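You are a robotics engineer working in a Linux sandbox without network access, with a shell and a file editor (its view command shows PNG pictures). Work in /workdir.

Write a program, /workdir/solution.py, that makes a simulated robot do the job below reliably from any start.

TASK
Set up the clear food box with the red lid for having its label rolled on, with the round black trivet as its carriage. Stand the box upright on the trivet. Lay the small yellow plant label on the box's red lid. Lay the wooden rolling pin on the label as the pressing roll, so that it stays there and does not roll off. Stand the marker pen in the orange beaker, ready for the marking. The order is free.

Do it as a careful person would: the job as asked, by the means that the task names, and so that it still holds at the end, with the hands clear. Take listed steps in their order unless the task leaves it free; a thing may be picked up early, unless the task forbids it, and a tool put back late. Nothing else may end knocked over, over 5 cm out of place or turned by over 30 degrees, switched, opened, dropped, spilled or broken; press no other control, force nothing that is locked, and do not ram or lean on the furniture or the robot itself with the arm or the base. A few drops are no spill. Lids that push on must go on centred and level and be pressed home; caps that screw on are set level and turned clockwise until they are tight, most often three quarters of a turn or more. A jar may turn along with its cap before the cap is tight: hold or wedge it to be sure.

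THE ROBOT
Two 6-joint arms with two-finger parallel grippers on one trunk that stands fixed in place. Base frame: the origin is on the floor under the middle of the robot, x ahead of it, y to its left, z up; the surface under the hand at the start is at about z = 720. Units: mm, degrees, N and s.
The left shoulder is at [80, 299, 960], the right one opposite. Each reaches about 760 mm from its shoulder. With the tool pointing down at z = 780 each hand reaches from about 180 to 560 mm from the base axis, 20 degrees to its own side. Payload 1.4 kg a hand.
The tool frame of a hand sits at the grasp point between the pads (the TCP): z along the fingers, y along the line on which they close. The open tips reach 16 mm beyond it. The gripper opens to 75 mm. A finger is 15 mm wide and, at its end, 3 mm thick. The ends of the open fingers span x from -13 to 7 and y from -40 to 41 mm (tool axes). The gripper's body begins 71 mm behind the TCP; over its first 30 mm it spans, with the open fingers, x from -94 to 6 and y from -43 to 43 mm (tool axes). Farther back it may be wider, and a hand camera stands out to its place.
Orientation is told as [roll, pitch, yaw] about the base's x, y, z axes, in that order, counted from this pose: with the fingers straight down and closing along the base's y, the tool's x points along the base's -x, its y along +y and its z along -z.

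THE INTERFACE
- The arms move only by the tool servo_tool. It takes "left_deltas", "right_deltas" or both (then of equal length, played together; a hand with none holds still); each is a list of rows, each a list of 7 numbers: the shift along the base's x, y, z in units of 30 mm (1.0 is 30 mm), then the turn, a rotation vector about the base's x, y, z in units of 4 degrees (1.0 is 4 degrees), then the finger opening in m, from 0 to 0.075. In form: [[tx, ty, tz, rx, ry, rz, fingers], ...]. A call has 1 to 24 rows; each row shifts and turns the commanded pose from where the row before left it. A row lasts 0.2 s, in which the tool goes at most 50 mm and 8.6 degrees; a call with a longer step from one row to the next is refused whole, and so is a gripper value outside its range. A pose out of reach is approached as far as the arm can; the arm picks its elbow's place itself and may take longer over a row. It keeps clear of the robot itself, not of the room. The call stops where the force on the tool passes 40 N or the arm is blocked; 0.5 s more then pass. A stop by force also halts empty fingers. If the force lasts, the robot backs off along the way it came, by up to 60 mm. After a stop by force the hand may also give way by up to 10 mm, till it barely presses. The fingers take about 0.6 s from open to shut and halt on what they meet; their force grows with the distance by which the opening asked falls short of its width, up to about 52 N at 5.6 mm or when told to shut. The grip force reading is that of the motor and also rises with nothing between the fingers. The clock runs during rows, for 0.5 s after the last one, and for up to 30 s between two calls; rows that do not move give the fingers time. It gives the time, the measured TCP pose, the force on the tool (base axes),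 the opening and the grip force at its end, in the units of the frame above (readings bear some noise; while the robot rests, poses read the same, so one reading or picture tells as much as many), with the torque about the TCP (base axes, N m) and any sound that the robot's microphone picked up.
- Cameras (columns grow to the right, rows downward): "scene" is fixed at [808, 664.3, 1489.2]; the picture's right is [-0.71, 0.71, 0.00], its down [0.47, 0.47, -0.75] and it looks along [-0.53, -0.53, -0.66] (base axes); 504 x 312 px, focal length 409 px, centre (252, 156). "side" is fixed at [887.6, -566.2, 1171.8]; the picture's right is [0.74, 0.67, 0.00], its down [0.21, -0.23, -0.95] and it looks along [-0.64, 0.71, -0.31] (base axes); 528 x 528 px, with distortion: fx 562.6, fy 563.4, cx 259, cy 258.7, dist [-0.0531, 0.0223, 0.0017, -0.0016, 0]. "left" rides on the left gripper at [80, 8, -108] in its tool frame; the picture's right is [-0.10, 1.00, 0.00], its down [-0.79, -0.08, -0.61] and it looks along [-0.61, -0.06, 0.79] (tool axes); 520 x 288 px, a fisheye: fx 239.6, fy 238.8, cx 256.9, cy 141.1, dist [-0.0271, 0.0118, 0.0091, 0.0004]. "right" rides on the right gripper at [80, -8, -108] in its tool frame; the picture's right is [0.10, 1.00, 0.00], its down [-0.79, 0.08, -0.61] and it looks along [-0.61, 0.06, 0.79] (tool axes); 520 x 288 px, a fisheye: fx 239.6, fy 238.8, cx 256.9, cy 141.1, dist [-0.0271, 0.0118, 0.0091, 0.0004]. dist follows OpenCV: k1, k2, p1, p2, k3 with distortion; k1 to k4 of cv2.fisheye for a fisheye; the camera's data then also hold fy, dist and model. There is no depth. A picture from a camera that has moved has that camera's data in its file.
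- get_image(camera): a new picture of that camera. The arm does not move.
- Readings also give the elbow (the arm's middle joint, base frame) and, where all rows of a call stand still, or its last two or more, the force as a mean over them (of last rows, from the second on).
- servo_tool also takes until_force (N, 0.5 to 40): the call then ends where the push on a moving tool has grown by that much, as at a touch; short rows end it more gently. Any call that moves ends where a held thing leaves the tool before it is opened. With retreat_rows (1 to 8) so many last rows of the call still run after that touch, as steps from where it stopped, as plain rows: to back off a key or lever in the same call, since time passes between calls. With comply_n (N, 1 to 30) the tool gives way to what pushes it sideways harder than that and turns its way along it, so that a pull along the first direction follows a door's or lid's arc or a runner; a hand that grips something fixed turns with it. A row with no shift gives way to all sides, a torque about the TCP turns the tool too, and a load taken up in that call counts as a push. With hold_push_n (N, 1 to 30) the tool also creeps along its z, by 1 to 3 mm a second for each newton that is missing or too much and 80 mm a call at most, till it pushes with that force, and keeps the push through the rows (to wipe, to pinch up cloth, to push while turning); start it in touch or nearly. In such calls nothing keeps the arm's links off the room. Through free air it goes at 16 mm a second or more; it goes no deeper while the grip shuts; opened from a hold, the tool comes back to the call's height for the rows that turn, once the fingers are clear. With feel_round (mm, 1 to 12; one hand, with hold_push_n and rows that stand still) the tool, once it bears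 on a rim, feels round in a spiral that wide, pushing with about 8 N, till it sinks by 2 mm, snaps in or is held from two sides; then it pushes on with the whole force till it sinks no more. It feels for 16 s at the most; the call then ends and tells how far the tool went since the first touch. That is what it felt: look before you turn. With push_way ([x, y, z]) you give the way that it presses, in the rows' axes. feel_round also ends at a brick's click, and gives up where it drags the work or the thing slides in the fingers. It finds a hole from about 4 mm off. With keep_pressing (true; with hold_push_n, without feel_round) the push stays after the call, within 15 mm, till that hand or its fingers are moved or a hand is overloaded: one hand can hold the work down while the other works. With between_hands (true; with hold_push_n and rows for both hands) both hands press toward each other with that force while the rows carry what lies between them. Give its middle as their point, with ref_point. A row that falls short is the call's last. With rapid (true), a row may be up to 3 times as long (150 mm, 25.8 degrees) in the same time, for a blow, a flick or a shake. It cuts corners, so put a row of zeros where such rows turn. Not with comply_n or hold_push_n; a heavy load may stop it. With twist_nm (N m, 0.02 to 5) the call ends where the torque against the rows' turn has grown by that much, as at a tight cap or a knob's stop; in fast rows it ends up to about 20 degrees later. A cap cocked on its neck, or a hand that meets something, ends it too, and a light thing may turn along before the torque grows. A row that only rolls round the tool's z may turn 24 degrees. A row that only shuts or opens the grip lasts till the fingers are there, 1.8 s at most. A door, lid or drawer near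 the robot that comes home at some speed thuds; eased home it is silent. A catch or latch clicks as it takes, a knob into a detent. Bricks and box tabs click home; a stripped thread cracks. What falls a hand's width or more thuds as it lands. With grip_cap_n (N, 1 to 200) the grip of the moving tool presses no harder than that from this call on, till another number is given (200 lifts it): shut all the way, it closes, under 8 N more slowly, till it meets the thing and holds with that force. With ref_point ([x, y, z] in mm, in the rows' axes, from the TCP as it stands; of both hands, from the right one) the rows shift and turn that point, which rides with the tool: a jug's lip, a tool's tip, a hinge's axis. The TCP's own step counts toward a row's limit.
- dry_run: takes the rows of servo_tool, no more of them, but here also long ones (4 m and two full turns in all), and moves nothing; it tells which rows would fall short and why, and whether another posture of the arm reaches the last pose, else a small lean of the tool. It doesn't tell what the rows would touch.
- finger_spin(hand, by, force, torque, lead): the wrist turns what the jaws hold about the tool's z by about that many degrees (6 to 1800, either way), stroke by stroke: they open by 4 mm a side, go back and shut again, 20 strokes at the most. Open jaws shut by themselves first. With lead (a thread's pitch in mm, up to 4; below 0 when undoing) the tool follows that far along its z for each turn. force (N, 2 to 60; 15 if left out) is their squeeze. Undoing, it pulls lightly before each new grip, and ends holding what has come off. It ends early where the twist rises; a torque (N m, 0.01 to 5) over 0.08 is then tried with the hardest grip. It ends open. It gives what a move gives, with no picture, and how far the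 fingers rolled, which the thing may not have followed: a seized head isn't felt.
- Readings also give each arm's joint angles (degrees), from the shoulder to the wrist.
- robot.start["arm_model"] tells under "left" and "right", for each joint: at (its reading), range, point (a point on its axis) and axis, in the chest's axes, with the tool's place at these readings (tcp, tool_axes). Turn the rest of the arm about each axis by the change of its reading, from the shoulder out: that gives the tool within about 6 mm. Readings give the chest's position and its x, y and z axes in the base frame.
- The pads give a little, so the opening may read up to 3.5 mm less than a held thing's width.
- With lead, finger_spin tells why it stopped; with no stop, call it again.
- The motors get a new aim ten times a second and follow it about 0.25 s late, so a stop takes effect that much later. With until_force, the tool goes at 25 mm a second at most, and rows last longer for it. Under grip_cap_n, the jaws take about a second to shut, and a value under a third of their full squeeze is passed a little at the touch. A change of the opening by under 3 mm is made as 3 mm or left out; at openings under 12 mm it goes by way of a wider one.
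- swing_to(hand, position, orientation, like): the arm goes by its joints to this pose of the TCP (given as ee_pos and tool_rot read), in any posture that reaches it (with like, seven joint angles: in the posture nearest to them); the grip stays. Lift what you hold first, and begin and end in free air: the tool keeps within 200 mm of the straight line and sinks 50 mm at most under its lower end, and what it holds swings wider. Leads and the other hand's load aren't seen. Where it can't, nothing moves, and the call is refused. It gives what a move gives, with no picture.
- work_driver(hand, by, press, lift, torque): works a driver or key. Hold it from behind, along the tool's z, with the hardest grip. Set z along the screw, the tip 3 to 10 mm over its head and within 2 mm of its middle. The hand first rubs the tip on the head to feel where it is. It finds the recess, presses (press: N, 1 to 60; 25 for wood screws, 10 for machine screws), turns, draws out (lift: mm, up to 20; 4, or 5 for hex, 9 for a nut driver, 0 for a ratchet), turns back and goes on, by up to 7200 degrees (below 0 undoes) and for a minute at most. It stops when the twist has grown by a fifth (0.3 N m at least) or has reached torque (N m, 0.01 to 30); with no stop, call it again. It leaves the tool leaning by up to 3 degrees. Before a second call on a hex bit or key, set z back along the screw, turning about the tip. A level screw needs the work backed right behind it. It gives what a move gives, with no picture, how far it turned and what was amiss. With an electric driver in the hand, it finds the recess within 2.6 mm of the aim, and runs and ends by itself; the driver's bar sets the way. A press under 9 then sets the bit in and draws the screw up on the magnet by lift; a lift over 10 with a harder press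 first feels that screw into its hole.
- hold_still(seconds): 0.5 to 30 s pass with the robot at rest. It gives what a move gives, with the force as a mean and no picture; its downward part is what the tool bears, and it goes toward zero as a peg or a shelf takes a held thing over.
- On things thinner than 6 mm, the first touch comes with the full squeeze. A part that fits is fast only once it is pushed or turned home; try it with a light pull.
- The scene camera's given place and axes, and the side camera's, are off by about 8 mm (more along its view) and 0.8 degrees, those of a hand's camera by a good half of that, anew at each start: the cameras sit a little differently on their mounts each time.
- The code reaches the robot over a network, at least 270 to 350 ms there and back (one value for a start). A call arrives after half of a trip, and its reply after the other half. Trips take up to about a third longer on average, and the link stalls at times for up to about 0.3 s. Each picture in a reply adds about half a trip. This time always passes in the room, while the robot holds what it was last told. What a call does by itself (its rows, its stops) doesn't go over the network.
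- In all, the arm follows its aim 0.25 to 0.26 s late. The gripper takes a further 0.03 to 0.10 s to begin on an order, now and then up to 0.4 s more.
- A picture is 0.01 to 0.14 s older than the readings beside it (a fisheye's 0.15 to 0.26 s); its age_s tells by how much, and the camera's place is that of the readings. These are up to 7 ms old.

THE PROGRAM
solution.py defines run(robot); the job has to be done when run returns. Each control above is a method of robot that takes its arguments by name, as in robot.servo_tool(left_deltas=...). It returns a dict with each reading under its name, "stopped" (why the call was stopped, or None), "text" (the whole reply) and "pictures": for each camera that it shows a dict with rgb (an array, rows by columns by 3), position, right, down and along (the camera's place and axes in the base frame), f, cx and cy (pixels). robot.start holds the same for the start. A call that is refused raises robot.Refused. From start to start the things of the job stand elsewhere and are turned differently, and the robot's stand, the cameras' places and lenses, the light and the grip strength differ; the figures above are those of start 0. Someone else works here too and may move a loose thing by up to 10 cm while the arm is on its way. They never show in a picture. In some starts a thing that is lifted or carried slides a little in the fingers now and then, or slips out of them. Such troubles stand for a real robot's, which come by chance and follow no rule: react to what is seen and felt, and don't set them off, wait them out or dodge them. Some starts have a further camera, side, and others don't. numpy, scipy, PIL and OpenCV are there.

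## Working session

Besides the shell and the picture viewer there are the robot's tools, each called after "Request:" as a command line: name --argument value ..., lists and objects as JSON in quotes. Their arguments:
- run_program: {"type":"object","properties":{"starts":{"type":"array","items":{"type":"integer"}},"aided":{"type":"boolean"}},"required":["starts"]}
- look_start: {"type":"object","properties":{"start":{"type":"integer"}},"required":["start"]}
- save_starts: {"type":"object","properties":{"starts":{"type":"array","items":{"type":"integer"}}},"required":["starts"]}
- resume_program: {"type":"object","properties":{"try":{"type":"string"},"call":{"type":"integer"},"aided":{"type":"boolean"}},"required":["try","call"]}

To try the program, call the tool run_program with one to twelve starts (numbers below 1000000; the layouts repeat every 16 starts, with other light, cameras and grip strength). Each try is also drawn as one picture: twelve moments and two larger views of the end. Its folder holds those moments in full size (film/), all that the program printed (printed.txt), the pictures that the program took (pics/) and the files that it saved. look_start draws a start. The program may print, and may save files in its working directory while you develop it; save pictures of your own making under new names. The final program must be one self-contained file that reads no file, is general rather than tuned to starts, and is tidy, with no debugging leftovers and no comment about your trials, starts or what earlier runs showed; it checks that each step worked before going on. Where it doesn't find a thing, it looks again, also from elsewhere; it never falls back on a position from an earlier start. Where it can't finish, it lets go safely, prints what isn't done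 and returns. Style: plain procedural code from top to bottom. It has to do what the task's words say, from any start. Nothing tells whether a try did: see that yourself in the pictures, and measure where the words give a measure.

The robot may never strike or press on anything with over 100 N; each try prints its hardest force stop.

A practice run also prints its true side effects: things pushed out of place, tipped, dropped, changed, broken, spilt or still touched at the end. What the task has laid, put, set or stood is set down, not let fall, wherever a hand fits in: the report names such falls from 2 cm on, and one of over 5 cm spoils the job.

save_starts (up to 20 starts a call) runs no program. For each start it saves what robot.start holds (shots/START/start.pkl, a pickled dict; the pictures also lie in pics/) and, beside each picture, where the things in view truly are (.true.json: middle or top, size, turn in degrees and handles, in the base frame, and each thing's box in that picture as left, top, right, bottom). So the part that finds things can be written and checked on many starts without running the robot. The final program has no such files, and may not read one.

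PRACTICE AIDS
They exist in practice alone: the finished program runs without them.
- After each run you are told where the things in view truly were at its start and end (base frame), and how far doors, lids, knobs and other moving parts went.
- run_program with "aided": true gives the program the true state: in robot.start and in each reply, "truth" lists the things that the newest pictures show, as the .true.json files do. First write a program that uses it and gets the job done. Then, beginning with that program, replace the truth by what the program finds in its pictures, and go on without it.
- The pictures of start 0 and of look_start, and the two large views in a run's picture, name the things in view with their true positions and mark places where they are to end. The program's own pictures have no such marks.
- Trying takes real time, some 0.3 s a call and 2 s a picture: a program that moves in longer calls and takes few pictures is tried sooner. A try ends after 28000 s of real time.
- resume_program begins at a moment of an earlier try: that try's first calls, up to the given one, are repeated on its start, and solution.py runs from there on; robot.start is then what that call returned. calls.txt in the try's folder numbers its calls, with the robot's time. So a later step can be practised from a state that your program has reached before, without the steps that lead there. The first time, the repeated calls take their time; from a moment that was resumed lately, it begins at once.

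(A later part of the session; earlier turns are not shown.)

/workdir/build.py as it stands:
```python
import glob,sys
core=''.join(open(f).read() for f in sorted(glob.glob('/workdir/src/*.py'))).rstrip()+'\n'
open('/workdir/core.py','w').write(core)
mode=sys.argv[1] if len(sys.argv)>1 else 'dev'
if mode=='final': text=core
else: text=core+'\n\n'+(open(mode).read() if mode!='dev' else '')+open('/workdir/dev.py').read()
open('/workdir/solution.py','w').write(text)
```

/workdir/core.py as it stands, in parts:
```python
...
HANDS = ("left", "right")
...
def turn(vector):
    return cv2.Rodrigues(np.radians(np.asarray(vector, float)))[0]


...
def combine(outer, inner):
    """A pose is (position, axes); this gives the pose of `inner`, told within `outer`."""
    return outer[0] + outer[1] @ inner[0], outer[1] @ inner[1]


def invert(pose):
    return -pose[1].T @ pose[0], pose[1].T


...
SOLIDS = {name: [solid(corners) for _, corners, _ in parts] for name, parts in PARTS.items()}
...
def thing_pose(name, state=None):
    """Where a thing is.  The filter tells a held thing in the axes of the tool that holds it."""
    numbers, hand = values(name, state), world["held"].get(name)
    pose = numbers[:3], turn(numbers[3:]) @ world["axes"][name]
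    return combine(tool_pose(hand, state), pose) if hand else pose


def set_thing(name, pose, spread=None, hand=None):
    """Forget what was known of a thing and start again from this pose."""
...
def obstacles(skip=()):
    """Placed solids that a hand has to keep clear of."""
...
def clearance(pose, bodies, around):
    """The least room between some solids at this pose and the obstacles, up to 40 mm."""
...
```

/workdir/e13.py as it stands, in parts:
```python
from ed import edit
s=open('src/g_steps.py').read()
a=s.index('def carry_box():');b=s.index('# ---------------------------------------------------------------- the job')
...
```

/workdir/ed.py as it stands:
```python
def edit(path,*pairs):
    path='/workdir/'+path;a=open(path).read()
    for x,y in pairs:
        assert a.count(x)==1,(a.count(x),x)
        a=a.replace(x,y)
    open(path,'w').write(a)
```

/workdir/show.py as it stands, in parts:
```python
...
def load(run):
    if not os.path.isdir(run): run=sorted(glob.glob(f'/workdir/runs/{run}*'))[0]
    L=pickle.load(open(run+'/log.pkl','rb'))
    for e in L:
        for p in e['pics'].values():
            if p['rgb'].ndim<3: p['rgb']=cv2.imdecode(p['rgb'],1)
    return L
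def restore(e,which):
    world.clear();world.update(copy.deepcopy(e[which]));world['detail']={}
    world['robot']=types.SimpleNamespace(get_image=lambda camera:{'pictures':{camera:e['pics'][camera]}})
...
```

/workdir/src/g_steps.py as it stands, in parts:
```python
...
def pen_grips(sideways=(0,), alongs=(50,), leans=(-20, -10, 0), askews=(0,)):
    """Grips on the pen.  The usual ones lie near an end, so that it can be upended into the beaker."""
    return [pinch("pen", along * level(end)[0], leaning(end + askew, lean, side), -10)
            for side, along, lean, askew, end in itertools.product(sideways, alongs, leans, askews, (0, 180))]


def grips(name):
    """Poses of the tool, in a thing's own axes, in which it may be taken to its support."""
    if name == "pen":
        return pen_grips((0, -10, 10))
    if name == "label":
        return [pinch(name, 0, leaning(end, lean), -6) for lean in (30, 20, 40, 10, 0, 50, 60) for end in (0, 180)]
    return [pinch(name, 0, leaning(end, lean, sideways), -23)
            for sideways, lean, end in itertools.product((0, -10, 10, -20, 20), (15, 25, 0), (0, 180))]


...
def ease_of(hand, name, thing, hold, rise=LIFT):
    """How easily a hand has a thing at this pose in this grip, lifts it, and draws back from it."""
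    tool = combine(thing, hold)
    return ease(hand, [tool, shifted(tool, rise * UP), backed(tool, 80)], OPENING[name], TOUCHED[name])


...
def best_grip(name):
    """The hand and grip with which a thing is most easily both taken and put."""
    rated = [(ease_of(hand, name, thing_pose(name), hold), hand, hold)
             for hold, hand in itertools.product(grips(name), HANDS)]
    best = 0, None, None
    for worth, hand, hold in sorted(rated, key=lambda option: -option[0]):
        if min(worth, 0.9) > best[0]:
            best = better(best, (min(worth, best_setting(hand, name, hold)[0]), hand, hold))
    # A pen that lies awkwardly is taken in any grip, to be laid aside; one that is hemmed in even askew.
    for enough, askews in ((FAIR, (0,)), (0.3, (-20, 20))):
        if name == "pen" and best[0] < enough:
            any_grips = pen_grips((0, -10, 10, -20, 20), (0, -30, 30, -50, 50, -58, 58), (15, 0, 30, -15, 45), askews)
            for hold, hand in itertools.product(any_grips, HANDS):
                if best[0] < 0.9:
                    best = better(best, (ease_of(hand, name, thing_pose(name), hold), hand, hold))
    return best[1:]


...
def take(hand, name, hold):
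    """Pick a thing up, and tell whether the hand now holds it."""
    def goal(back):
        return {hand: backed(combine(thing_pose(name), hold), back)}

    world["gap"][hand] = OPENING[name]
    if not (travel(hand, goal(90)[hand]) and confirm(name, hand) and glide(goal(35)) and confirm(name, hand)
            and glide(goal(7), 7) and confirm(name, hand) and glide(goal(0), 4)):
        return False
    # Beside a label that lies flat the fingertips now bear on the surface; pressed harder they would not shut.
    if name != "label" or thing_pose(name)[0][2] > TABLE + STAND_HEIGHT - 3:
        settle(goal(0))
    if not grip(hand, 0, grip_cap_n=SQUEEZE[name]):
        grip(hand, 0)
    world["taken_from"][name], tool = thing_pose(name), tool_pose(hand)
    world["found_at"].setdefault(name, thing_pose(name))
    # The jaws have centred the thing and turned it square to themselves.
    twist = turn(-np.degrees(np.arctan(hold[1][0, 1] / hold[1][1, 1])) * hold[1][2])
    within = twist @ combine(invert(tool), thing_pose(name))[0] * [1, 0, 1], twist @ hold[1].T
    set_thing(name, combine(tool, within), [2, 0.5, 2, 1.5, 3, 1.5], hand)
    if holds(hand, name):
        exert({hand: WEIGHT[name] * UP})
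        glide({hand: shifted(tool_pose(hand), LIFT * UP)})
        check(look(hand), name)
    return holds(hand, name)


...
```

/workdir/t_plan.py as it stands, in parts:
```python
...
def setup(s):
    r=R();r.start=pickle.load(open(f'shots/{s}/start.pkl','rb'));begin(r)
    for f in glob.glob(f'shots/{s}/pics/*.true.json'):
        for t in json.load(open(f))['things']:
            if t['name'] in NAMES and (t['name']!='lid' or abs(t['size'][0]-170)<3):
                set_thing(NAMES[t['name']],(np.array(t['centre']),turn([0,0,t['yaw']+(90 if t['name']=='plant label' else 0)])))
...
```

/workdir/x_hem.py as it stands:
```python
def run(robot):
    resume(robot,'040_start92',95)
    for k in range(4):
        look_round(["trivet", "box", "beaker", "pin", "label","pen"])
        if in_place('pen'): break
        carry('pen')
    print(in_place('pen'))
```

```bash
cd /workdir && cut -c1-200 runs/041_start92/dev.txt | head -70
```

```text
#1 t=134 resume<_run_code {'seconds': 0.5} 0 l [341.7 336.3 993.2] F[2.6 0.1 1. ] gap 31.6 g0 | r [ 336.6 -339.9  989.4] F[0.7 0.1 0. ] gap 75.1 g0  
#7 look 2s box:0.95[1,2,1] trivet:0.87[0,0,0] beaker:0.88[-1,2,-1] label:0.99[0,1,0] pen:0.88[0,3,0] pin:0.88[1,2,0]
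  >> best_grip ['pen'] 13s left
#8 t=156 travel<take<g<carry  15 l [411.3 234.7 816.4] F[2.2 0.4 0.6] gap 31.6 g0  
#14 look 2s box:0.95[1,2,1] trivet:0.87[0,0,0] beaker:0.86[-1,1,-1] label:0.99[0,1,0] pen:0.84[0,3,0] pin:0.78[1,1,0]
#15 t=163 glide<take<g<carry  10 l [447.1 228.9 771.9] F[-1.6 -0.1  1.9] gap 31.6 g0  
#21 look 2s box:0.95[1,2,1] trivet:0.87[1,0,0] beaker:0.71[-1,1,-1] label:0.99[0,1,0] pen:0.79[-1,3,0] pin:0.80[1,1,0]
#22 t=170 glide<take<g<carry  7 l [465.6 227.4 750.8] F[-2.1 -0.2  1.8] gap 31.6 g0  
#28 look 2s box:0.95[1,2,1] trivet:0.87[1,0,0] beaker:0.72[-2,1,-1] label:0.99[0,1,0] pen:0.68[-1,3,0] pin:0.81[1,1,0]
#29 t=176 glide<take<g<carry  5 l [468.9 226.7 744.4] F[-2.3  1.4  3.5] gap 31.6 g0  
#30 t=178 glide<settle<take<g  3 l [468.6 226.5 744.4] F[0.2 0.3 2.2] gap 31.6 g0  
#31 t=179 glide<settle<take<g  3 l [468.3 225.7 743.9] F[2.9 0.3 0.2] gap 31.6 g0  
#32 t=181 glide<settle<take<g  3 l [467.  227.  744.2] F[ 2.4 -1.6 -2.9] gap 31.6 g0  
#33 t=183 grip<take<g<carry {'grip_cap_n': 30} 6 l [462.6 227.3 743. ] F[ 2.1 -1.  -0.3] gap 15.9 g26  
#34 t=186 exert<take<g<carry  8 l [462.5 227.3 743. ] F[ 1.7 -1.1  0. ] gap 15.9 g26  
#35 t=188 glide<take<g<carry  7 l [456.7 228.6 778.9] F[ 0.4  0.3 -2.8] gap 15.9 g27  
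#41 look 3s box:0.93[1,2,1] trivet:0.86[1,0,0] beaker:0.70[-1,1,-1] label:0.56[-5,-2,0] pen*:0.67[-2,5,-2] pin:0.80[1,1,0]
  >> take ['left', 'pen'] 9s True
  >> best_setting ['left', 'pen'] 0s -1.0603099357375714
  >> better_rest ['left'] 6s [391.5 229.4 728.6]
#42 t=204 travel<put<g<carry  16 l [385.8 233.7 784.8] F[ 2.3 -1.2 -2.3] gap 15.7 g27  
#48 look 2s box:0.95[1,2,1] trivet:0.88[1,0,0] beaker:0.89[-1,1,-1] label:0.74[-4,0,0] pen*:0.68[0,3,0] pin:0.76[1,1,0]
#49 t=211 glide<put<g<carry  5 l [385.2 233.9 764.4] F[-0.5  0.7  1.2] gap 15.7 g27  
#55 look 2s box:0.95[1,2,1] trivet:0.87[1,0,0] beaker:0.88[-1,1,-1] label:0.74[-3,1,0] pen*:0.65[0,2,0] pin:0.77[1,1,0]
#56 t=217 glide<put<g<carry  4 l [385.4 231.  751.5] F[-3.2  0.1  3.7] gap 15.7 g28  
#62 look 2s box:0.94[1,2,1] trivet:0.86[1,0,0] beaker:0.86[-1,1,-1] label:0.73[-2,1,0] pen*:0.71[1,1,0] pin:0.77[1,1,0]
#63 t=224 glide<put<g<carry  5 l [389.3 231.5 743.3] F[ 0.  -0.2  2.4] gap 15.7 g27  
#64 t=226 glide<settle<put<g  3 l [386.3 232.4 743.1] F[ 2.9  0.3 -3.3] gap 15.7 g28  
  >> put ['left', 'pen'] 7s True
#65 t=228 grip<draw_back<draw_back<carry  6 l [385.9 232.2 743.2] F[ 1.6 -0.2 -1.9] gap 20.5 g0  
#66 t=230 grip<draw_back<draw_back<carry  6 l [387.8 232.1 744.6] F[ 1.6 -0.2 -2.2] gap 31.6 g0  
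#67 t=233 glide<draw_back<draw_back<carry  13 l [362.8 256.7 792.3] F[ 2.2 -1.1 -2.1] gap 31.6 g0  
  >> carry ['pen'] 36s None
#68 t=238 travel<park<look_round  16 l [339.9 336.8 993.3] F[-1.9 -0.3 -2. ] gap 31.6 g0  
#74 look 2s box:0.96[1,2,1] trivet:0.90[1,0,0] beaker:0.88[-1,2,-1] label:0.99[-1,2,0] pen:0.88[1,2,0] pin:0.88[1,1,0]
  >> best_grip ['pen'] 3s left
#75 t=249 travel<take<g<carry  16 l [389.9 156.2 826.8] F[-0.4  0.6  0.4] gap 31.6 g0  
#81 look 2s box:0.91[2,2,1] trivet:0.83[1,0,0] beaker:0.84[-1,2,-1] label:0.99[0,2,0] pen:0.76[1,2,0] pin:0.76[1,1,0]
#82 t=256 glide<take<g<carry  9 l [392.1 166.4 773.2] F[-0.3  0.2  0.9] gap 31.6 g0  
#88 look 2s box:0.92[2,2,1] trivet:0.82[1,0,0] beaker:0.84[-1,2,-1] label:1.00[0,2,0] pen:0.69[1,2,0] pin:0.77[2,1,0]
#89 t=263 glide<take<g<carry  7 l [392.8 176.6 744.9] F[-2.3  1.1  0.9] gap 31.6 g0  
#95 look 2s box:0.91[2,2,1] trivet:0.80[1,-1,0] beaker:0.83[0,2,-1] label:0.97[0,2,0] pen:0.59[1,2,0] pin:0.76[2,1,0]
     check pen 13s same [1,2,0]
#96 t=283 glide<take<g<carry  4 l [400.5 173.3 740.5] F[-3.3  1.2  1.5] gap 31.6 g0  
#97 t=284 glide<settle<take<g  3 l [398.1 175.7 740.4] F[ 1.9 -2.9 -2.3] gap 31.6 g0  
#98 t=287 grip<take<g<carry {'grip_cap_n': 30} 6 l [395.6 178.1 740.7] F[ 1.3 -1.5 -0.3] gap 18.9 g26  
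#99 t=289 exert<take<g<carry  8 l [395.6 178.2 740.8] F[ 1.3 -1.5 -0. ] gap 18.9 g26  
#100 t=291 glide<take<g<carry  7 l [394.6 178.5 780.7] F[-0.2  0.2 -1.9] gap 18.9 g26  
#106 look 2s box:0.92[2,2,1] trivet:0.81[1,-1,0] beaker:0.86[0,2,-1] label:1.00[0,2,0] pen*:0.50[-1,1,0] pin:0.79[2,0,0]
     check pen 0s CHANGED [386.  228.8 769.3] -> [386.8 229.8 770.2] [0,2,1]
  >> take ['left', 'pen'] 21s True
  >> best_setting ['left', 'pen'] 0s 0.8540176968281165
#107 t=303 travel<put<g<carry  24 l [411.7 205.5 934.8] F[ 5.1 -3.5  0.1] gap 18.9 g28  
#108 t=309 travel<put<g<carry  24 l [450.8 319.1 971.6] F[ 4.3 -1.6  0.4] gap 18.9 g28  
#109 t=313 travel<put<g<carry  17 l [446.  362.7 994.9] F[ 1.6 -1.1 -0.6] gap 18.9 g28  
#115 look 2s box:0.94[2,2,1] trivet:0.88[1,-1,0] beaker:0.88[0,1,-1] label:0.99[0,2,0] pen*:0.62[-3,1,-2] pin:0.75[2,0,0]
#116 t=320 glide<put<g<carry  6 l [447.2 362.3 967.7] F[-0.5 -0.4  1.3] gap 18.9 g28  
#122 look 2s box:0.94[2,2,1] trivet:0.88[1,-1,0] beaker:0.89[0,1,-1] label:1.00[0,2,0] pen*:0.57[-2,2,-2] pin:0.76[2,0,0]
#123 t=328 glide<put<g<carry  10 l [447.4 360.9 919.9] F[ 0.1 -0.2  1.4] gap 18.9 g27  
#129 look 2s box:0.94[2,2,1] trivet:0.87[1,-1,0] beaker:0.87[0,1,-1] label:1.00[0,2,0] pen*:0.67[-3,1,-2] pin:0.77[2,0,0]
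#130 t=336 glide<put<g<carry  12 l [445.2 360.5 860.5] F[ 0.1 -0.2  2.1] gap 18.9 g28  
#136 look 2s box:0.95[2,2,1] trivet:0.87[1,-1,0] beaker:0.79[-1,1,-1] label:1.00[0,1,0] pen*:0.00[-4,2,-4] pin:0.79[2,0,0]
#137 t=342 glide<put<g<carry  4 l [443.8 361.  852.7] F[0.2 0.2 2.2] gap 18.9 g27  
#138 t=343 glide<settle<put<g  3 l [446.9 360.1 855.9] F[ 0.5  1.5 -3.8] gap 18.6 g28  
#139 t=344 glide<settle<put<g  2 l [446.2 360.5 859.6] F[ 1.6 -0.7 -1.1] gap 18.6 g28  
#140 t=346 glide<settle<put<g  3 l [445.1 359.8 856.5] F[-1.6  1.7  0.9] gap 18.6 g28  
  >> put ['left', 'pen', 'beaker'] 9s True
#141 t=348 grip<draw_back<draw_back<carry  6 l [445.4 359.8 856.1] F[-3.   1.2  0.9] gap 20.8 g0  
#142 t=350 grip<draw_back<draw_back<carry  6 l [445.8 359.7 856.4] F[-2.7  1.3  0.4] gap 31.9 g0  
#143 t=353 glide<draw_back<draw_back<carry  13 l [412.6 315.6 876.4] F[ 0.4  1.6 -2.1] gap 31.9 g0  
```

```bash
cd /workdir && python3 - <<'E'
from ed import edit
edit('src/g_steps.py',
('''def grips(name):
''','''def between_jaws(place, axes):
    """A thing's pose in tool axes, once the jaws have centred it and turned it square to themselves."""
    twist = turn(-np.degrees(np.arctan(axes[1, 0] / axes[1, 1])) * axes[:, 2])
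    return twist @ place * [1, 0, 1], twist @ axes


def any_pen_grips(askews):
    """Grips in which the pen can at least be laid aside, and in which the jaws swing it against nothing."""
    def room(pose):
        return clearance(pose, SOLIDS["pen"], around)

    pen, around = thing_pose("pen"), obstacles(["pen", "table"])
    holds = pen_grips((0, -10, 10, -20, 20), (0, -30, 30, -50, 50, -58, 58), (15, 0, 30, -15, 45), askews)
    least = min(room(pen) - 1, 3)
    return [hold for hold in holds if room(combine(combine(pen, hold), between_jaws(*invert(hold)))) > least]


def grips(name):
'''),
('''    # A pen that lies awkwardly is taken in any grip, to be laid aside; one that is hemmed in even askew.
''','''    # A pen that lies awkwardly is taken in any grip; one that is hemmed in, even askew.
'''),
('''            any_grips = pen_grips((0, -10, 10, -20, 20), (0, -30, 30, -50, 50, -58, 58), (15, 0, 30, -15, 45), askews)
            for hold, hand in itertools.product(any_grips, HANDS):
''','''            for hold, hand in itertools.product(any_pen_grips(askews), HANDS):
'''),
('''    # The jaws have centred the thing and turned it square to themselves.
    twist = turn(-np.degrees(np.arctan(hold[1][0, 1] / hold[1][1, 1])) * hold[1][2])
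    within = twist @ combine(invert(tool), thing_pose(name))[0] * [1, 0, 1], twist @ hold[1].T
''','''    within = between_jaws(combine(invert(tool), thing_pose(name))[0], hold[1].T)
'''))
E
python3 build.py dev; cat > t_hem.py <<'E'
from show import *
from t_plan import setup
import time
L=load('040_start92');e=[x for x in L if x['n']==99][0]
cases=[None]+[b for f in ('hem1.pkl','hem2.pkl') for b in pickle.load(open(f,'rb'))]
for c in cases:
    if c is None: restore(e,'after')
    else: setup(c[0]);set_thing('pen',c[1])
    t=time.time();h,hold=best_grip('pen')
    print('case',c and (c[0],c[1][0],round(c[2],2)),h,h and (round(ease_of(h,'pen',thing_pose('pen'),hold),2),hold[0],np.degrees(np.arctan(hold[1][0,1]/hold[1][1,1])).round()),round(time.time()-t))
E
python3 t_hem.py; python3 build.py x_hem.py
```

```text
case None left (np.float64(0.65), array([-56.2,  -5.6,  12.7]), np.float64(20.0)) 12
case (12, array([493.4, 315.4, 729. ]), np.float64(0.2)) left (np.float64(0.32), array([50.,  0.,  6.]), np.float64(-20.0)) 11
case (12, array([503.4, 291.3, 729. ]), np.float64(0.11)) left (np.float64(0.6), array([49.5,  1.5,  9.1]), np.float64(-20.0)) 12
case (9, array([504.7, 323.9, 729. ]), np.float64(0.26)) left (np.float64(0.49), array([-50.,   0.,   6.]), np.float64(20.0)) 13
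case (12, array([411.6, 321.4, 729. ]), np.float64(-0.05)) left (np.float64(0.22), array([-69.1,   3.8,  10.5]), np.float64(0.0)) 10
case (12, array([503.8, 300.8, 729. ]), np.float64(0.22)) left (np.float64(0.73), array([56.3, -0.6,  6.7]), np.float64(-20.0)) 12
case (12, array([500.5, 293.7, 729. ]), np.float64(-0.75)) None None 10
```

Request:
resume_program --try "040_start92" --call 95 --aided true

```text
start 92: the program ran to its end; ended at 340 s after 149 calls; force stops 0; side effects: none; picture: runs/042_start92/film.png
truly, at the start (base frame, mm): food box middle [440.0, -138.0, 750.0], turned -90.0 degrees; trivet middle [450.0, 42.0, 729.0], turned -90.0 degrees; plant label middle [550.0, 202.0, 813.0], turned -90.0 degrees; lid middle [440.0, -138.0, 779.0], turned -90.0 degrees; rolling pin middle [300.0, 52.0, 748.0], turned -90.0 degrees; marker pen middle [423.0, 258.0, 729.0], turned -13.0 degrees; orange beaker middle [450.0, 366.0, 778.0], turned -131.0 degrees; measuring jug middle [650.0, -299.0, 792.0], turned -110.0 degrees; hand scoop middle [665.0, -133.0, 741.0], turned -4.0 degrees; tumbler middle [550.0, 202.0, 766.0], turned -90.0 degrees; kitchen scale tare button middle [664.0, -3.0, 739.0], slid to -0.0 (shut 0.0, open 2.0)
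truly, at the end (base frame, mm): food box middle [440.0, -138.0, 750.0], turned -90.0 degrees; trivet middle [450.0, 42.0, 729.0], turned -90.0 degrees; plant label middle [550.0, 202.0, 813.0], turned -90.0 degrees; lid middle [440.0, -138.0, 779.0], turned -90.0 degrees; rolling pin middle [300.0, 52.0, 748.0], turned -90.0 degrees; marker pen middle [458.0, 357.0, 789.0], turned -43.0 degrees; orange beaker middle [451.0, 365.0, 778.0], turned -131.0 degrees; tumbler middle [550.0, 202.0, 766.0], turned -90.0 degrees; measuring jug middle [650.0, -299.0, 792.0], turned -110.0 degrees; blue canister cap middle [759.0, 377.0, 907.0], turned -87.0 degrees
truly, parts that move: kitchen scale tare button slides from 0 (shut) to 2 (open) mm: -0 at the start, -0 to -0 on the way, -0 at the end
True
```

```bash
cd /workdir && python3 build.py dev && cat brief.py
```

```text
"""python3 brief.py RUN: short account of each try of a run"""
import sys,glob,re
for d in sorted(glob.glob(f'/workdir/runs/{sys.argv[1]}*')):
    print('==',d.split('/')[-1],open(d+'/printed.txt').read().strip()[-300:])
    L=open(d+'/dev.txt').read().split('\n');out=[]
    for i,l in enumerate(L):
        if 'CHANGED' in l and 'None ->' in l and i<14: continue
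        if l.startswith('  >>'):
            if any(k in l for k in('best_grip','carry','beaker_filled')) and 'False' not in l and 'grip' not in l: continue
            out.append(re.sub(r"[\[\]']|(\.\d\d)\d+",lambda m:m.group(1) or '',l[5:]).replace('best_',''))
        elif 'CHANGED' in l or 'STOP' in l or 'Traceback' in l or 'Error' in l: out.append('\n   '+re.sub(' +',' ',l)[:220]+'\n  ')
        elif 'text:' in l: out.append('\n   '+L[i-1][:40]+l.strip()[:200]+'\n  ')
        elif l.startswith('cpu'): out.append(l[:7]+l[l.find(' MB'):])
    print('  ',' | '.join(out))
```

Request:
run_program --starts '[98,99,100,101,102,103,104,105]' --aided true

```text
start 98: the program ran to its end; ended at 579 s after 386 calls; force stops 0; side effects: none; picture: runs/043_start98/film.png
truly, at the start (base frame, mm): food box middle [490.0, -192.0, 750.0], turned -90.0 degrees; trivet middle [500.0, -12.0, 729.0], turned -90.0 degrees; plant label middle [600.0, 148.0, 813.0], turned -90.0 degrees; lid middle [490.0, -192.0, 779.0], turned -90.0 degrees; rolling pin middle [350.0, -2.0, 748.0], turned -90.0 degrees; marker pen middle [477.0, 216.0, 729.0], turned -138.0 degrees; orange beaker middle [514.0, 380.0, 778.0], turned -119.0 degrees; measuring jug middle [700.0, -353.0, 792.0], turned -110.0 degrees; hand scoop middle [715.0, -187.0, 741.0], turned -4.0 degrees; kitchen scale tare button middle [714.0, -57.0, 739.0], slid to -0.0 (shut 0.0, open 2.0); tumbler middle [600.0, 148.0, 766.0], turned -90.0 degrees
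truly, at the end (base frame, mm): food box middle [500.0, -13.0, 768.0], turned -89.0 degrees; trivet middle [500.0, -12.0, 729.0], turned -90.0 degrees; plant label middle [500.0, -51.0, 806.0], turned -180.0 degrees; lid middle [500.0, -13.0, 797.0], turned -89.0 degrees; rolling pin middle [501.0, -39.0, 835.0], turned -90.0 degrees; marker pen middle [520.0, 365.0, 790.0], turned 116.0 degrees; orange beaker middle [514.0, 380.0, 778.0], turned -119.0 degrees; tumbler middle [600.0, 148.0, 766.0], turned -90.0 degrees; measuring jug middle [700.0, -353.0, 792.0], turned -110.0 degrees
truly, parts that move: kitchen scale tare button slides from 0 (shut) to 2 (open) mm: -0 at the start, -0 to -0 on the way, -0 at the end
Done.

start 99: the program ran to its end; ended at 524 s after 293 calls; force stops 0; side effects: none; picture: runs/043_start99/film.png
truly, at the start (base frame, mm): food box middle [440.0, -252.0, 750.0], turned -90.0 degrees; trivet middle [450.0, -72.0, 729.0], turned -90.0 degrees; plant label middle [550.0, 88.0, 813.0], turned -90.0 degrees; lid middle [440.0, -252.0, 779.0], turned -90.0 degrees; rolling pin middle [286.0, -141.0, 748.0], turned -94.0 degrees; marker pen middle [356.0, 202.0, 729.0], turned -6.0 degrees; orange beaker middle [466.0, 344.0, 778.0], turned 93.0 degrees; tumbler middle [550.0, 88.0, 766.0], turned -90.0 degrees
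truly, at the end (base frame, mm): food box middle [453.0, -74.0, 768.0], turned -89.0 degrees; trivet middle [450.0, -72.0, 729.0], turned -90.0 degrees; plant label middle [454.0, -109.0, 806.0], turned -178.0 degrees; lid middle [453.0, -74.0, 797.0], turned -89.0 degrees; rolling pin middle [448.0, -104.0, 835.0], turned -89.0 degrees; marker pen middle [477.0, 334.0, 789.0], turned -35.0 degrees; orange beaker middle [467.0, 343.0, 778.0], turned 93.0 degrees; measuring jug middle [650.0, -412.0, 792.0], turned -110.0 degrees; tumbler middle [550.0, 88.0, 766.0], turned -90.0 degrees; hand scoop middle [665.0, -247.0, 741.0], turned -4.0 degrees; blue canister cap middle [759.0, 263.0, 907.0], turned -87.0 degrees
truly, parts that move: kitchen scale tare button slides from 0 (shut) to 2 (open) mm: -0 at the start, -0 to -0 on the way, -0 at the end
Done.

start 100: the program ran to its end; ended at 938 s after 402 calls; force stops 0; side effects: none; picture: runs/043_start100/film.png
truly, at the start (base frame, mm): food box middle [490.0, -207.0, 750.0], turned -90.0 degrees; trivet middle [500.0, -27.0, 729.0], turned -90.0 degrees; plant label middle [600.0, 133.0, 813.0], turned -90.0 degrees; lid middle [490.0, -207.0, 779.0], turned -90.0 degrees; rolling pin middle [350.0, -17.0, 748.0], turned -90.0 degrees; marker pen middle [439.0, 241.0, 729.0], turned 105.0 degrees; orange beaker middle [508.0, 392.0, 778.0], turned -123.0 degrees; tumbler middle [600.0, 133.0, 766.0], turned -90.0 degrees
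truly, at the end (base frame, mm): food box middle [505.0, -27.0, 768.0], turned -88.0 degrees; trivet middle [500.0, -27.0, 729.0], turned -90.0 degrees; plant label middle [506.0, -65.0, 806.0], turned -178.0 degrees; lid middle [505.0, -27.0, 797.0], turned -88.0 degrees; rolling pin middle [503.0, -56.0, 835.0], turned -88.0 degrees; marker pen middle [518.0, 405.0, 790.0], turned -132.0 degrees; orange beaker middle [508.0, 392.0, 778.0], turned -123.0 degrees; tumbler middle [600.0, 133.0, 766.0], turned -90.0 degrees; measuring jug middle [700.0, -367.0, 792.0], turned -110.0 degrees
truly, parts that move: kitchen scale tare button slides from 0 (shut) to 2 (open) mm: -0 at the start, -0 to -0 on the way, -0 at the end; mill crank turns from 0 (shut) to 360 (open) degrees: 0 at the start, 0 to 0 on the way, 0 at the end
Not done: the marker pen does not stand in the beaker

start 101: the program ran to its end; ended at 1372 s after 582 calls; force stops 0; side effects: none; picture: runs/043_start101/film.png
truly, at the start (base frame, mm): food box middle [490.0, -260.0, 750.0], turned -90.0 degrees; trivet middle [500.0, -80.0, 729.0], turned -90.0 degrees; plant label middle [600.0, 80.0, 813.0], turned -90.0 degrees; lid middle [490.0, -260.0, 779.0], turned -90.0 degrees; rolling pin middle [350.0, -70.0, 748.0], turned -90.0 degrees; marker pen middle [453.0, 126.0, 729.0], turned -123.0 degrees; orange beaker middle [575.0, 210.0, 778.0], turned -23.0 degrees; tumbler middle [600.0, 80.0, 766.0], turned -90.0 degrees
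truly, at the end (base frame, mm): food box middle [503.0, -80.0, 768.0], turned -89.0 degrees; trivet middle [500.0, -80.0, 729.0], turned -90.0 degrees; plant label middle [496.0, -115.0, 806.0], turned -168.0 degrees; lid middle [503.0, -80.0, 797.0], turned -89.0 degrees; rolling pin middle [497.0, -109.0, 835.0], turned -89.0 degrees; marker pen middle [588.0, 220.0, 790.0], turned -154.0 degrees; orange beaker middle [575.0, 210.0, 778.0], turned -23.0 degrees; measuring jug middle [700.0, -420.0, 792.0], turned -110.0 degrees; tumbler middle [600.0, 80.0, 766.0], turned -90.0 degrees
truly, parts that move: kitchen scale tare button slides from 0 (shut) to 2 (open) mm: -0 at the start, -0 to -0 on the way, -0 at the end
Not done: the marker pen does not stand in the beaker

start 102: the program ran to its end; ended at 623 s after 409 calls; force stops 0; side effects: none; picture: runs/043_start102/film.png
truly, at the start (base frame, mm): food box middle [440.0, -150.0, 750.0], turned -90.0 degrees; trivet middle [450.0, 30.0, 729.0], turned -90.0 degrees; plant label middle [550.0, 190.0, 813.0], turned -90.0 degrees; lid middle [440.0, -150.0, 779.0], turned -90.0 degrees; rolling pin middle [291.0, 47.0, 748.0], turned -87.0 degrees; marker pen middle [398.0, 256.0, 729.0], turned 51.0 degrees; orange beaker middle [413.0, 402.0, 778.0], turned 139.0 degrees; measuring jug middle [650.0, -310.0, 792.0], turned -110.0 degrees; hand scoop middle [665.0, -145.0, 741.0], turned -4.0 degrees; tumbler middle [550.0, 190.0, 766.0], turned -90.0 degrees; kitchen scale tare button middle [664.0, -15.0, 739.0], slid to -0.0 (shut 0.0, open 2.0)
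truly, at the end (base frame, mm): food box middle [455.0, 30.0, 768.0], turned -90.0 degrees; trivet middle [450.0, 30.0, 729.0], turned -90.0 degrees; plant label middle [454.0, -3.0, 806.0], turned -179.0 degrees; lid middle [455.0, 30.0, 797.0], turned -90.0 degrees; rolling pin middle [449.0, -1.0, 835.0], turned -90.0 degrees; marker pen middle [425.0, 399.0, 790.0], turned -8.0 degrees; orange beaker middle [413.0, 402.0, 778.0], turned 139.0 degrees; tumbler middle [550.0, 190.0, 766.0], turned -90.0 degrees; measuring jug middle [650.0, -310.0, 792.0], turned -110.0 degrees; blue canister cap middle [759.0, 365.0, 907.0], turned -87.0 degrees
truly, parts that move: kitchen scale tare button slides from 0 (shut) to 2 (open) mm: -0 at the start, -0 to -0 on the way, -0 at the end
Done.

start 103: the program ran to its end; ended at 437 s after 294 calls; force stops 0; side effects: none; picture: runs/043_start103/film.png
truly, at the start (base frame, mm): food box middle [530.0, -240.0, 750.0], turned -90.0 degrees; trivet middle [540.0, -60.0, 729.0], turned -90.0 degrees; plant label middle [640.0, 100.0, 813.0], turned -90.0 degrees; lid middle [530.0, -240.0, 779.0], turned -90.0 degrees; rolling pin middle [378.0, 22.0, 748.0], turned -97.0 degrees; marker pen middle [476.0, 182.0, 729.0], turned 71.0 degrees; orange beaker middle [635.0, 212.0, 778.0], turned 114.0 degrees
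truly, at the end (base frame, mm): food box middle [539.0, -65.0, 768.0], turned -89.0 degrees; trivet middle [540.0, -60.0, 729.0], turned -90.0 degrees; plant label middle [529.0, -101.0, 806.0], turned -158.0 degrees; lid middle [539.0, -66.0, 797.0], turned -89.0 degrees; rolling pin middle [526.0, -93.0, 834.0], turned -89.0 degrees; marker pen middle [649.0, 220.0, 790.0], turned 31.0 degrees; orange beaker middle [636.0, 212.0, 778.0], turned 114.0 degrees; tumbler middle [640.0, 100.0, 766.0], turned -90.0 degrees
truly, parts that move: kitchen scale tare button slides from 0 (shut) to 2 (open) mm: -0 at the start, -0 to -0 on the way, -0 at the end
Done.

start 104: the program ran to its end; ended at 462 s after 302 calls; force stops 0; side effects: none; picture: runs/043_start104/film.png
truly, at the start (base frame, mm): food box middle [490.0, -176.0, 750.0], turned -90.0 degrees; trivet middle [500.0, 4.0, 729.0], turned -90.0 degrees; plant label middle [600.0, 164.0, 813.0], turned -90.0 degrees; lid middle [490.0, -176.0, 779.0], turned -90.0 degrees; rolling pin middle [350.0, 14.0, 748.0], turned -90.0 degrees; marker pen middle [455.0, 304.0, 729.0], turned -116.0 degrees; orange beaker middle [638.0, 279.0, 778.0], turned 176.0 degrees; tumbler middle [600.0, 164.0, 766.0], turned -90.0 degrees
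truly, at the end (base frame, mm): food box middle [505.0, 4.0, 768.0], turned -89.0 degrees; trivet middle [500.0, 4.0, 729.0], turned -90.0 degrees; plant label middle [506.0, -34.0, 806.0], turned -179.0 degrees; lid middle [505.0, 4.0, 797.0], turned -89.0 degrees; rolling pin middle [507.0, -22.0, 835.0], turned -89.0 degrees; marker pen middle [653.0, 273.0, 790.0], turned 159.0 degrees; orange beaker middle [638.0, 279.0, 778.0], turned 176.0 degrees; tumbler middle [600.0, 164.0, 766.0], turned -90.0 degrees; measuring jug middle [700.0, -337.0, 792.0], turned -110.0 degrees
truly, parts that move: kitchen scale tare button slides from 0 (shut) to 2 (open) mm: -0 at the start, -0 to -0 on the way, -0 at the end
Done.

start 105: the program ran to its end; ended at 436 s after 294 calls; force stops 0; side effects: none; picture: runs/043_start105/film.png
truly, at the start (base frame, mm): food box middle [440.0, -147.0, 750.0], turned -90.0 degrees; trivet middle [453.0, 48.0, 729.0], turned 1.0 degrees; plant label middle [550.0, 193.0, 813.0], turned -90.0 degrees; lid middle [440.0, -147.0, 779.0], turned -90.0 degrees; rolling pin middle [294.0, 59.0, 748.0], turned 89.0 degrees; marker pen middle [431.0, 263.0, 729.0], turned 82.0 degrees; orange beaker middle [457.0, 422.0, 778.0], turned 93.0 degrees; measuring jug middle [650.0, -307.0, 792.0], turned -110.0 degrees; hand scoop middle [665.0, -142.0, 741.0], turned -4.0 degrees; tumbler middle [550.0, 193.0, 766.0], turned -90.0 degrees; kitchen scale tare button middle [664.0, -12.0, 739.0], slid to -0.0 (shut 0.0, open 2.0)
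truly, at the end (base frame, mm): food box middle [459.0, 49.0, 768.0], turned -86.0 degrees; trivet middle [453.0, 48.0, 729.0], turned 1.0 degrees; plant label middle [460.0, 14.0, 806.0], turned -176.0 degrees; lid middle [459.0, 49.0, 797.0], turned -86.0 degrees; rolling pin middle [460.0, 19.0, 835.0], turned 92.0 degrees; marker pen middle [466.0, 437.0, 790.0], turned -125.0 degrees; orange beaker middle [457.0, 422.0, 778.0], turned 93.0 degrees; tumbler middle [550.0, 193.0, 766.0], turned -90.0 degrees; measuring jug middle [650.0, -307.0, 792.0], turned -110.0 degrees; blue canister cap middle [759.0, 368.0, 907.0], turned -87.0 degrees; hand scoop middle [665.0, -142.0, 741.0], turned -4.0 degrees
truly, parts that move: kitchen scale tare button slides from 0 (shut) to 2 (open) mm: -0 at the start, -0 to -0 on the way, -0 at the end
Done.
```

```bash
cd /workdir && python3 brief.py 043 | cut -c1-900; for s in 100 101; do grep -n "beaker_filled" -B2 runs/043_start$s/dev.txt | head -8 | cut -c1-200; done
```

```text
== 043_start100 Not done: the marker pen does not stand in the beaker
   grip pen 2s left | take left, pen 7s True | setting left, pen 0s 0.83 | put left, pen, beaker 11s True | beaker_filled  0s False | beaker_filled  0s False | beaker_filled  0s False | beaker_filled  0s False | beaker_filled  0s False | 
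    check pen 15s CHANGED None -> [ 776.7 -447.1 729. ] [259,-852,-61]
   | grip pen 12s right | 
    check pen 14s CHANGED [ 776.5 -447.1 729. ] -> None LOST
   | take right, pen 17s False | beaker_filled  0s False | beaker_filled  0s False | beaker_filled  0s False | beaker_filled  0s False | 
    check pen 15s CHANGED None -> [782.2 -95.5 729. ] [264,-501,-61]
   | grip pen 11s None | grip pen 11s None | grip label 0s left | take left, label 11s True | setting left, label 0s 0.95 | put left, label, box 8s True | release label rel   0. -38.  20. tilt 10 box 505. -27. 797. | grip pin 0s right | take right, pin 8s True | setting right, pin 0s 0.93 | put right, pin, box 6s True | release pin rel  -2. -29.  38. tilt 19 box 505. -27. 797. | 
    check pen 10s CHANGED [782.7 -95.6 729. ] -> [ 773.9 -446.8 729. ] [256,-852,-61]
   | grip pen 3s right | 
    check pen 8s CHANGED [ 774.2 -446.9 729. ] -> [464.7 -9.4 745.9] [-53,-414,-44]
   | take right, pen 9s False | grip pen 7s None | grip pen 7s None | grip pen 7s None | cpu 524 MB 355
== 043_start101 Not done: the marker pen does not stand in the beaker
   grip pen 1s left | take left, pen 9s True | setting left, pen 0s -2.23 | better_rest left 5s 455.9 132.2 729.2 | put left, pen 8s True | grip pen 1s left | take left, pen 7s True | setting left, pen 1s 0.83 | put left, pen, beaker 10s True | beaker_filled  0s False | beaker_filled  0s False | beaker_filled  0s False | 
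    check pen 12s CHANGED None -> [727.7 -86.8 729. ] [140,-307,-61]
   | grip pen 12s right | 
    check pen 14s CHANGED [727.1 -87.8 729. ] -> [ 777.3 -293.9 729. ] [189,-514,-61]
   | take right, pen 17s False | 
    check pen 15s CHANGED [ 777.3 -294.4 729. ] -> [721.2 -87.2 729. ] [133,-307,-61]
   | grip pen 13s right | take right, pen 44s False | beaker_filled  0s False | beaker_filled  0s False | beaker_filled  0s False | 
    check pen 12s CHANGED None -> [738. -69.5 729. ] [150,-290,-61]
   | 
    check pen 9s CHANGED [734.1 -72.7 729.1] -> None LOST
   | beaker_filled  0s False | beaker_filled  0s False | 
    check pen 8s CHANGED None -> [734.8 -72.6 729. ] [147,-293,-61]
   | grip label 1s left | take left, label 8s True | setting left, label 0s 0.85 | put left, label, box 7s True | release label rel  -6. -35.  16. tilt 10 box 504. -81. 797. | 
    check pen 10s CHANGED [733.8 -72.8 729. ] -> None LOST
   | beaker_filled  0s False | beaker_filled  0s False | beaker_filled  0s False | grip pin 0s right | take right, pin 5s True | setting right, pin 0s 0.94 | put right, pin, box 4s True | release pin rel  -3. -29.  38. tilt 11 box 503. -80. 797. | beaker_filled  0s False | 
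    check pen 10s CHANGED None -> [727.2 -78.5 729. ] [139,-298,-61]
   | grip pen 8s right | 
    check pen 9s CHANGED [727.2 -78.5 729. ] -> [ 771.3 -299.9 729. ] [183,-520,-61]
   | take right, pen 11s False | 
    check pen 11s CHANGED [ 771.3 -300.3 729. ] -> [726.7 -79.1 729. ] [139,-299,-61]
   | grip pen 8s right | 
    check pen 8s CHANGED [726.7 -78.7 729. ] -> [461.8 -55.7 746.2] [-126,-276,-44]
   | take right, pen 21s False | grip pen 12s left | 
    check pen 9s CHANGED [462.1 -55.5 746.2] -> [726.9 -79. 729.1] [139,-299,-61]
   | take left, pen 11s False | grip pen 8s right | 
    check pen 9s CHANGED [726.7 -78.8 729.1] -> [ 771.6 -298.9 729. ] [184,-519,-61]
   | take right, pen 11s False | 
    check pen 10s CHANGED [ 771.3 -300.3 729. ] -> None LOST
   | beaker_filled  0s False | 
    check pen 10s CHANGED None -> [457.3 -67.5 746.1] [-131,-287,-44]
   | cpu 641 MB 382
== 043_start102 Done.
   grip pen 1s left | 
   #34 t=66 glide<take<g<carry 7 l [366. 210.3 774.7] F[-0.1 -1. -0.1] gap 0.0 g2 STOP stopped in row 6 (left hand): the held thing left the tool; the commanded pose is now the measured one 
   | 
    check pen 1s CHANGED [392.7 255.9 764.2] -> [389.5 256.5 729. ] [-6,0,0]
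   | take left, pen 9s False | 
    check pen 4s CHANGED None -> [390.3 257.1 729.2] [-5,1,0]
   | grip pen 2s left | take left, pen 8s True | setting left, pen 0s -1.05 | better_rest left 5s 389.4 256.2 729.1 | put left, pen 7s True | grip pen 1s left | take left, pen 8s True | setting left, pen 0s 0.83 | put left, pen, beaker 12s True | grip label 0s left | take left, label 25s True | setting left, label 0s 0.99 | put left, label, box 9s True | release label rel  -1. -33.  15. tilt 2 box 455.  30. 797. | grip pin 0s right | take right, pin 8s True | setting right, pin 0s 0.93 | put right, pin, box 7s True | release pin rel  -5. -32.  37. tilt 17 box 455.  30. 798. | cpu 177 MB 316
== 043_start103 Done.
   grip pen 1s left | take left, pen 8s True | setting left, pen 0s 0.94 | put left, pen, beaker 11s True | grip label 1s left | take left, label 7s True | setting left, label 0s 0.67 | put left, label, box 9s True | release label rel -10. -35.  15. tilt 9 box 541. -65. 797. | grip pin 1s right | take right, pin 9s True | setting right, pin 0s 0.97 | 
   #280 t=414 glide<touch_down<put<g  3 r [text: ['heard: pop']
   | 
   #281 t=415 glide<touch_down<put<g  3 r [text: ['heard: snap']
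   | put right, pin, box 6s True | release pin rel  -9. -29.  38. tilt 10 box 541. -66. 797. | cpu 122 MB 307
== 043_start104 Done.
   grip pen 2s left | take left, pen 7s True | setting left, pen 0s 0.96 | 
    check pen 0s CHANGED [659.4 266.1 949.2] -> [657.1 267.4 949.3] [18,-1,1]
   | put left, pen, beaker 10s True | grip label 0s left | take left, label 7s True | setting left, label 0s 0.95 | put left, label, box 8s True | release label rel   1. -39.  20. tilt 11 box 505.   5. 797. | grip pin 1s right | take right, pin 9s True | setting right, pin 0s 0.93 | put right, pin, box 7s True | release pin rel   1. -26.  38. tilt 19 box 505.   4. 797. | cpu 120 MB 305
== 043_start105 Done.
   grip pen 2s left | take left, pen 7s True | setting left, pen 0s 0.91 | put left, pen, beaker 10s True | grip label 0s left | take left, label 8s True | setting left, label 0s 0.99 | put left, label, box 6s True | release label rel   2. -34.  13. tilt 1 box 458.  49. 797. | grip pin 0s right | take right, pin 8s True | setting right, pin 0s 0.93 | put right, pin, box 6s True | release pin rel   0. -30.  38. tilt 21 box 459.  49. 797. | cpu 116 MB 306
== 043_start98 Done.
   grip pen 1s left | 
    check pen 3s CHANGED [476.6 213.6 729.1] -> [558.6 223.7 728.9] [0,-3,0]
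   | take left, pen 8s False | grip pen 2s left | take left, pen 7s True | setting left, pen 0s 0.15 | better_rest left 6s 437.3 223.3 728.8 | put left, pen 6s True | grip pen 2s left | take left, pen 8s True | setting left, pen 0s 0.92 | put left, pen, beaker 9s True | grip label 0s left | take left, label 36s True | setting left, label 0s 0.95 | put left, label, box 8s True | release label rel   0. -38.  18. tilt 11 box 500. -12. 797. | grip pin 0s right | take right, pin 9s True | setting right, pin 0s 0.93 | put right, pin, box 6s True | release pin rel   1. -27.  37. tilt 20 box 500. -13. 798. | cpu 176 MB 319
== 043_start99 Done.
   grip pen 2s left | take left, pen 9s True | setting left, pen 0s 0.84 | put left, pen, beaker 12s True | grip label 0s left | take left, label 23s True | setting left, label 0s 0.95 | put left, label, box 10s True | release label rel   1. -35.  23. tilt 10 box 453. -74. 797. | grip pin 0s right | take right, pin 72s True | setting right, pin 0s 0.97 | put right, pin, box 6s True | release pin rel  -1. -30.  39. tilt 10 box 453. -74. 797. | cpu 231 MB 317
44-#78 t=136 travel<park<look_round  7 l [332.6 333.6 990.7] F[ 0.1 -2.9 -2.2] gap 31.8 g0  
45-#84 look 2s box:0.87[6,3,1] trivet:0.84[7,2,-1] beaker:0.84[6,5,-1] label:0.99[6,4,0] pin:0.84[6,4,0]
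46:  >> beaker_filled [] 0s False
--
49-#86 t=163 travel<park<look_round  12 r [ 374.5 -163.1  993. ] F[-4.  -2.6 -2.7] gap 75.0 g0  
50-#92 look 2s box:0.88[7,4,1] trivet:0.86[7,3,-1] beaker:0.83[6,5,-1] label:0.96[6,4,0] pin:0.74[7,4,0]
51:  >> beaker_filled [] 0s False
--
80-#148 t=253 travel<park<look_round  5 l [336.  333.3 991.3] F[ 0.  -1.1 -2.4] gap 32.0 g0  
81-#154 look 2s box:0.91[5,6,1] trivet:0.94[5,3,-1] beaker:0.87[2,6,-1] label:0.82[3,6,0] pin:0.82[5,6,0]
82:  >> beaker_filled [] 0s False
--
85-#156 t=280 travel<park<look_round  13 r [ 377.  -164.3  999.9] F[-2.9 -2.9 -1.9] gap 75.0 g0  
86-#162 look 2s box:0.94[4,5,1] trivet:0.95[3,3,-1] beaker:0.77[2,5,-1] label:0.82[3,5,0] pin:0.80[4,6,0]
87:  >> beaker_filled [] 0s False
--
```

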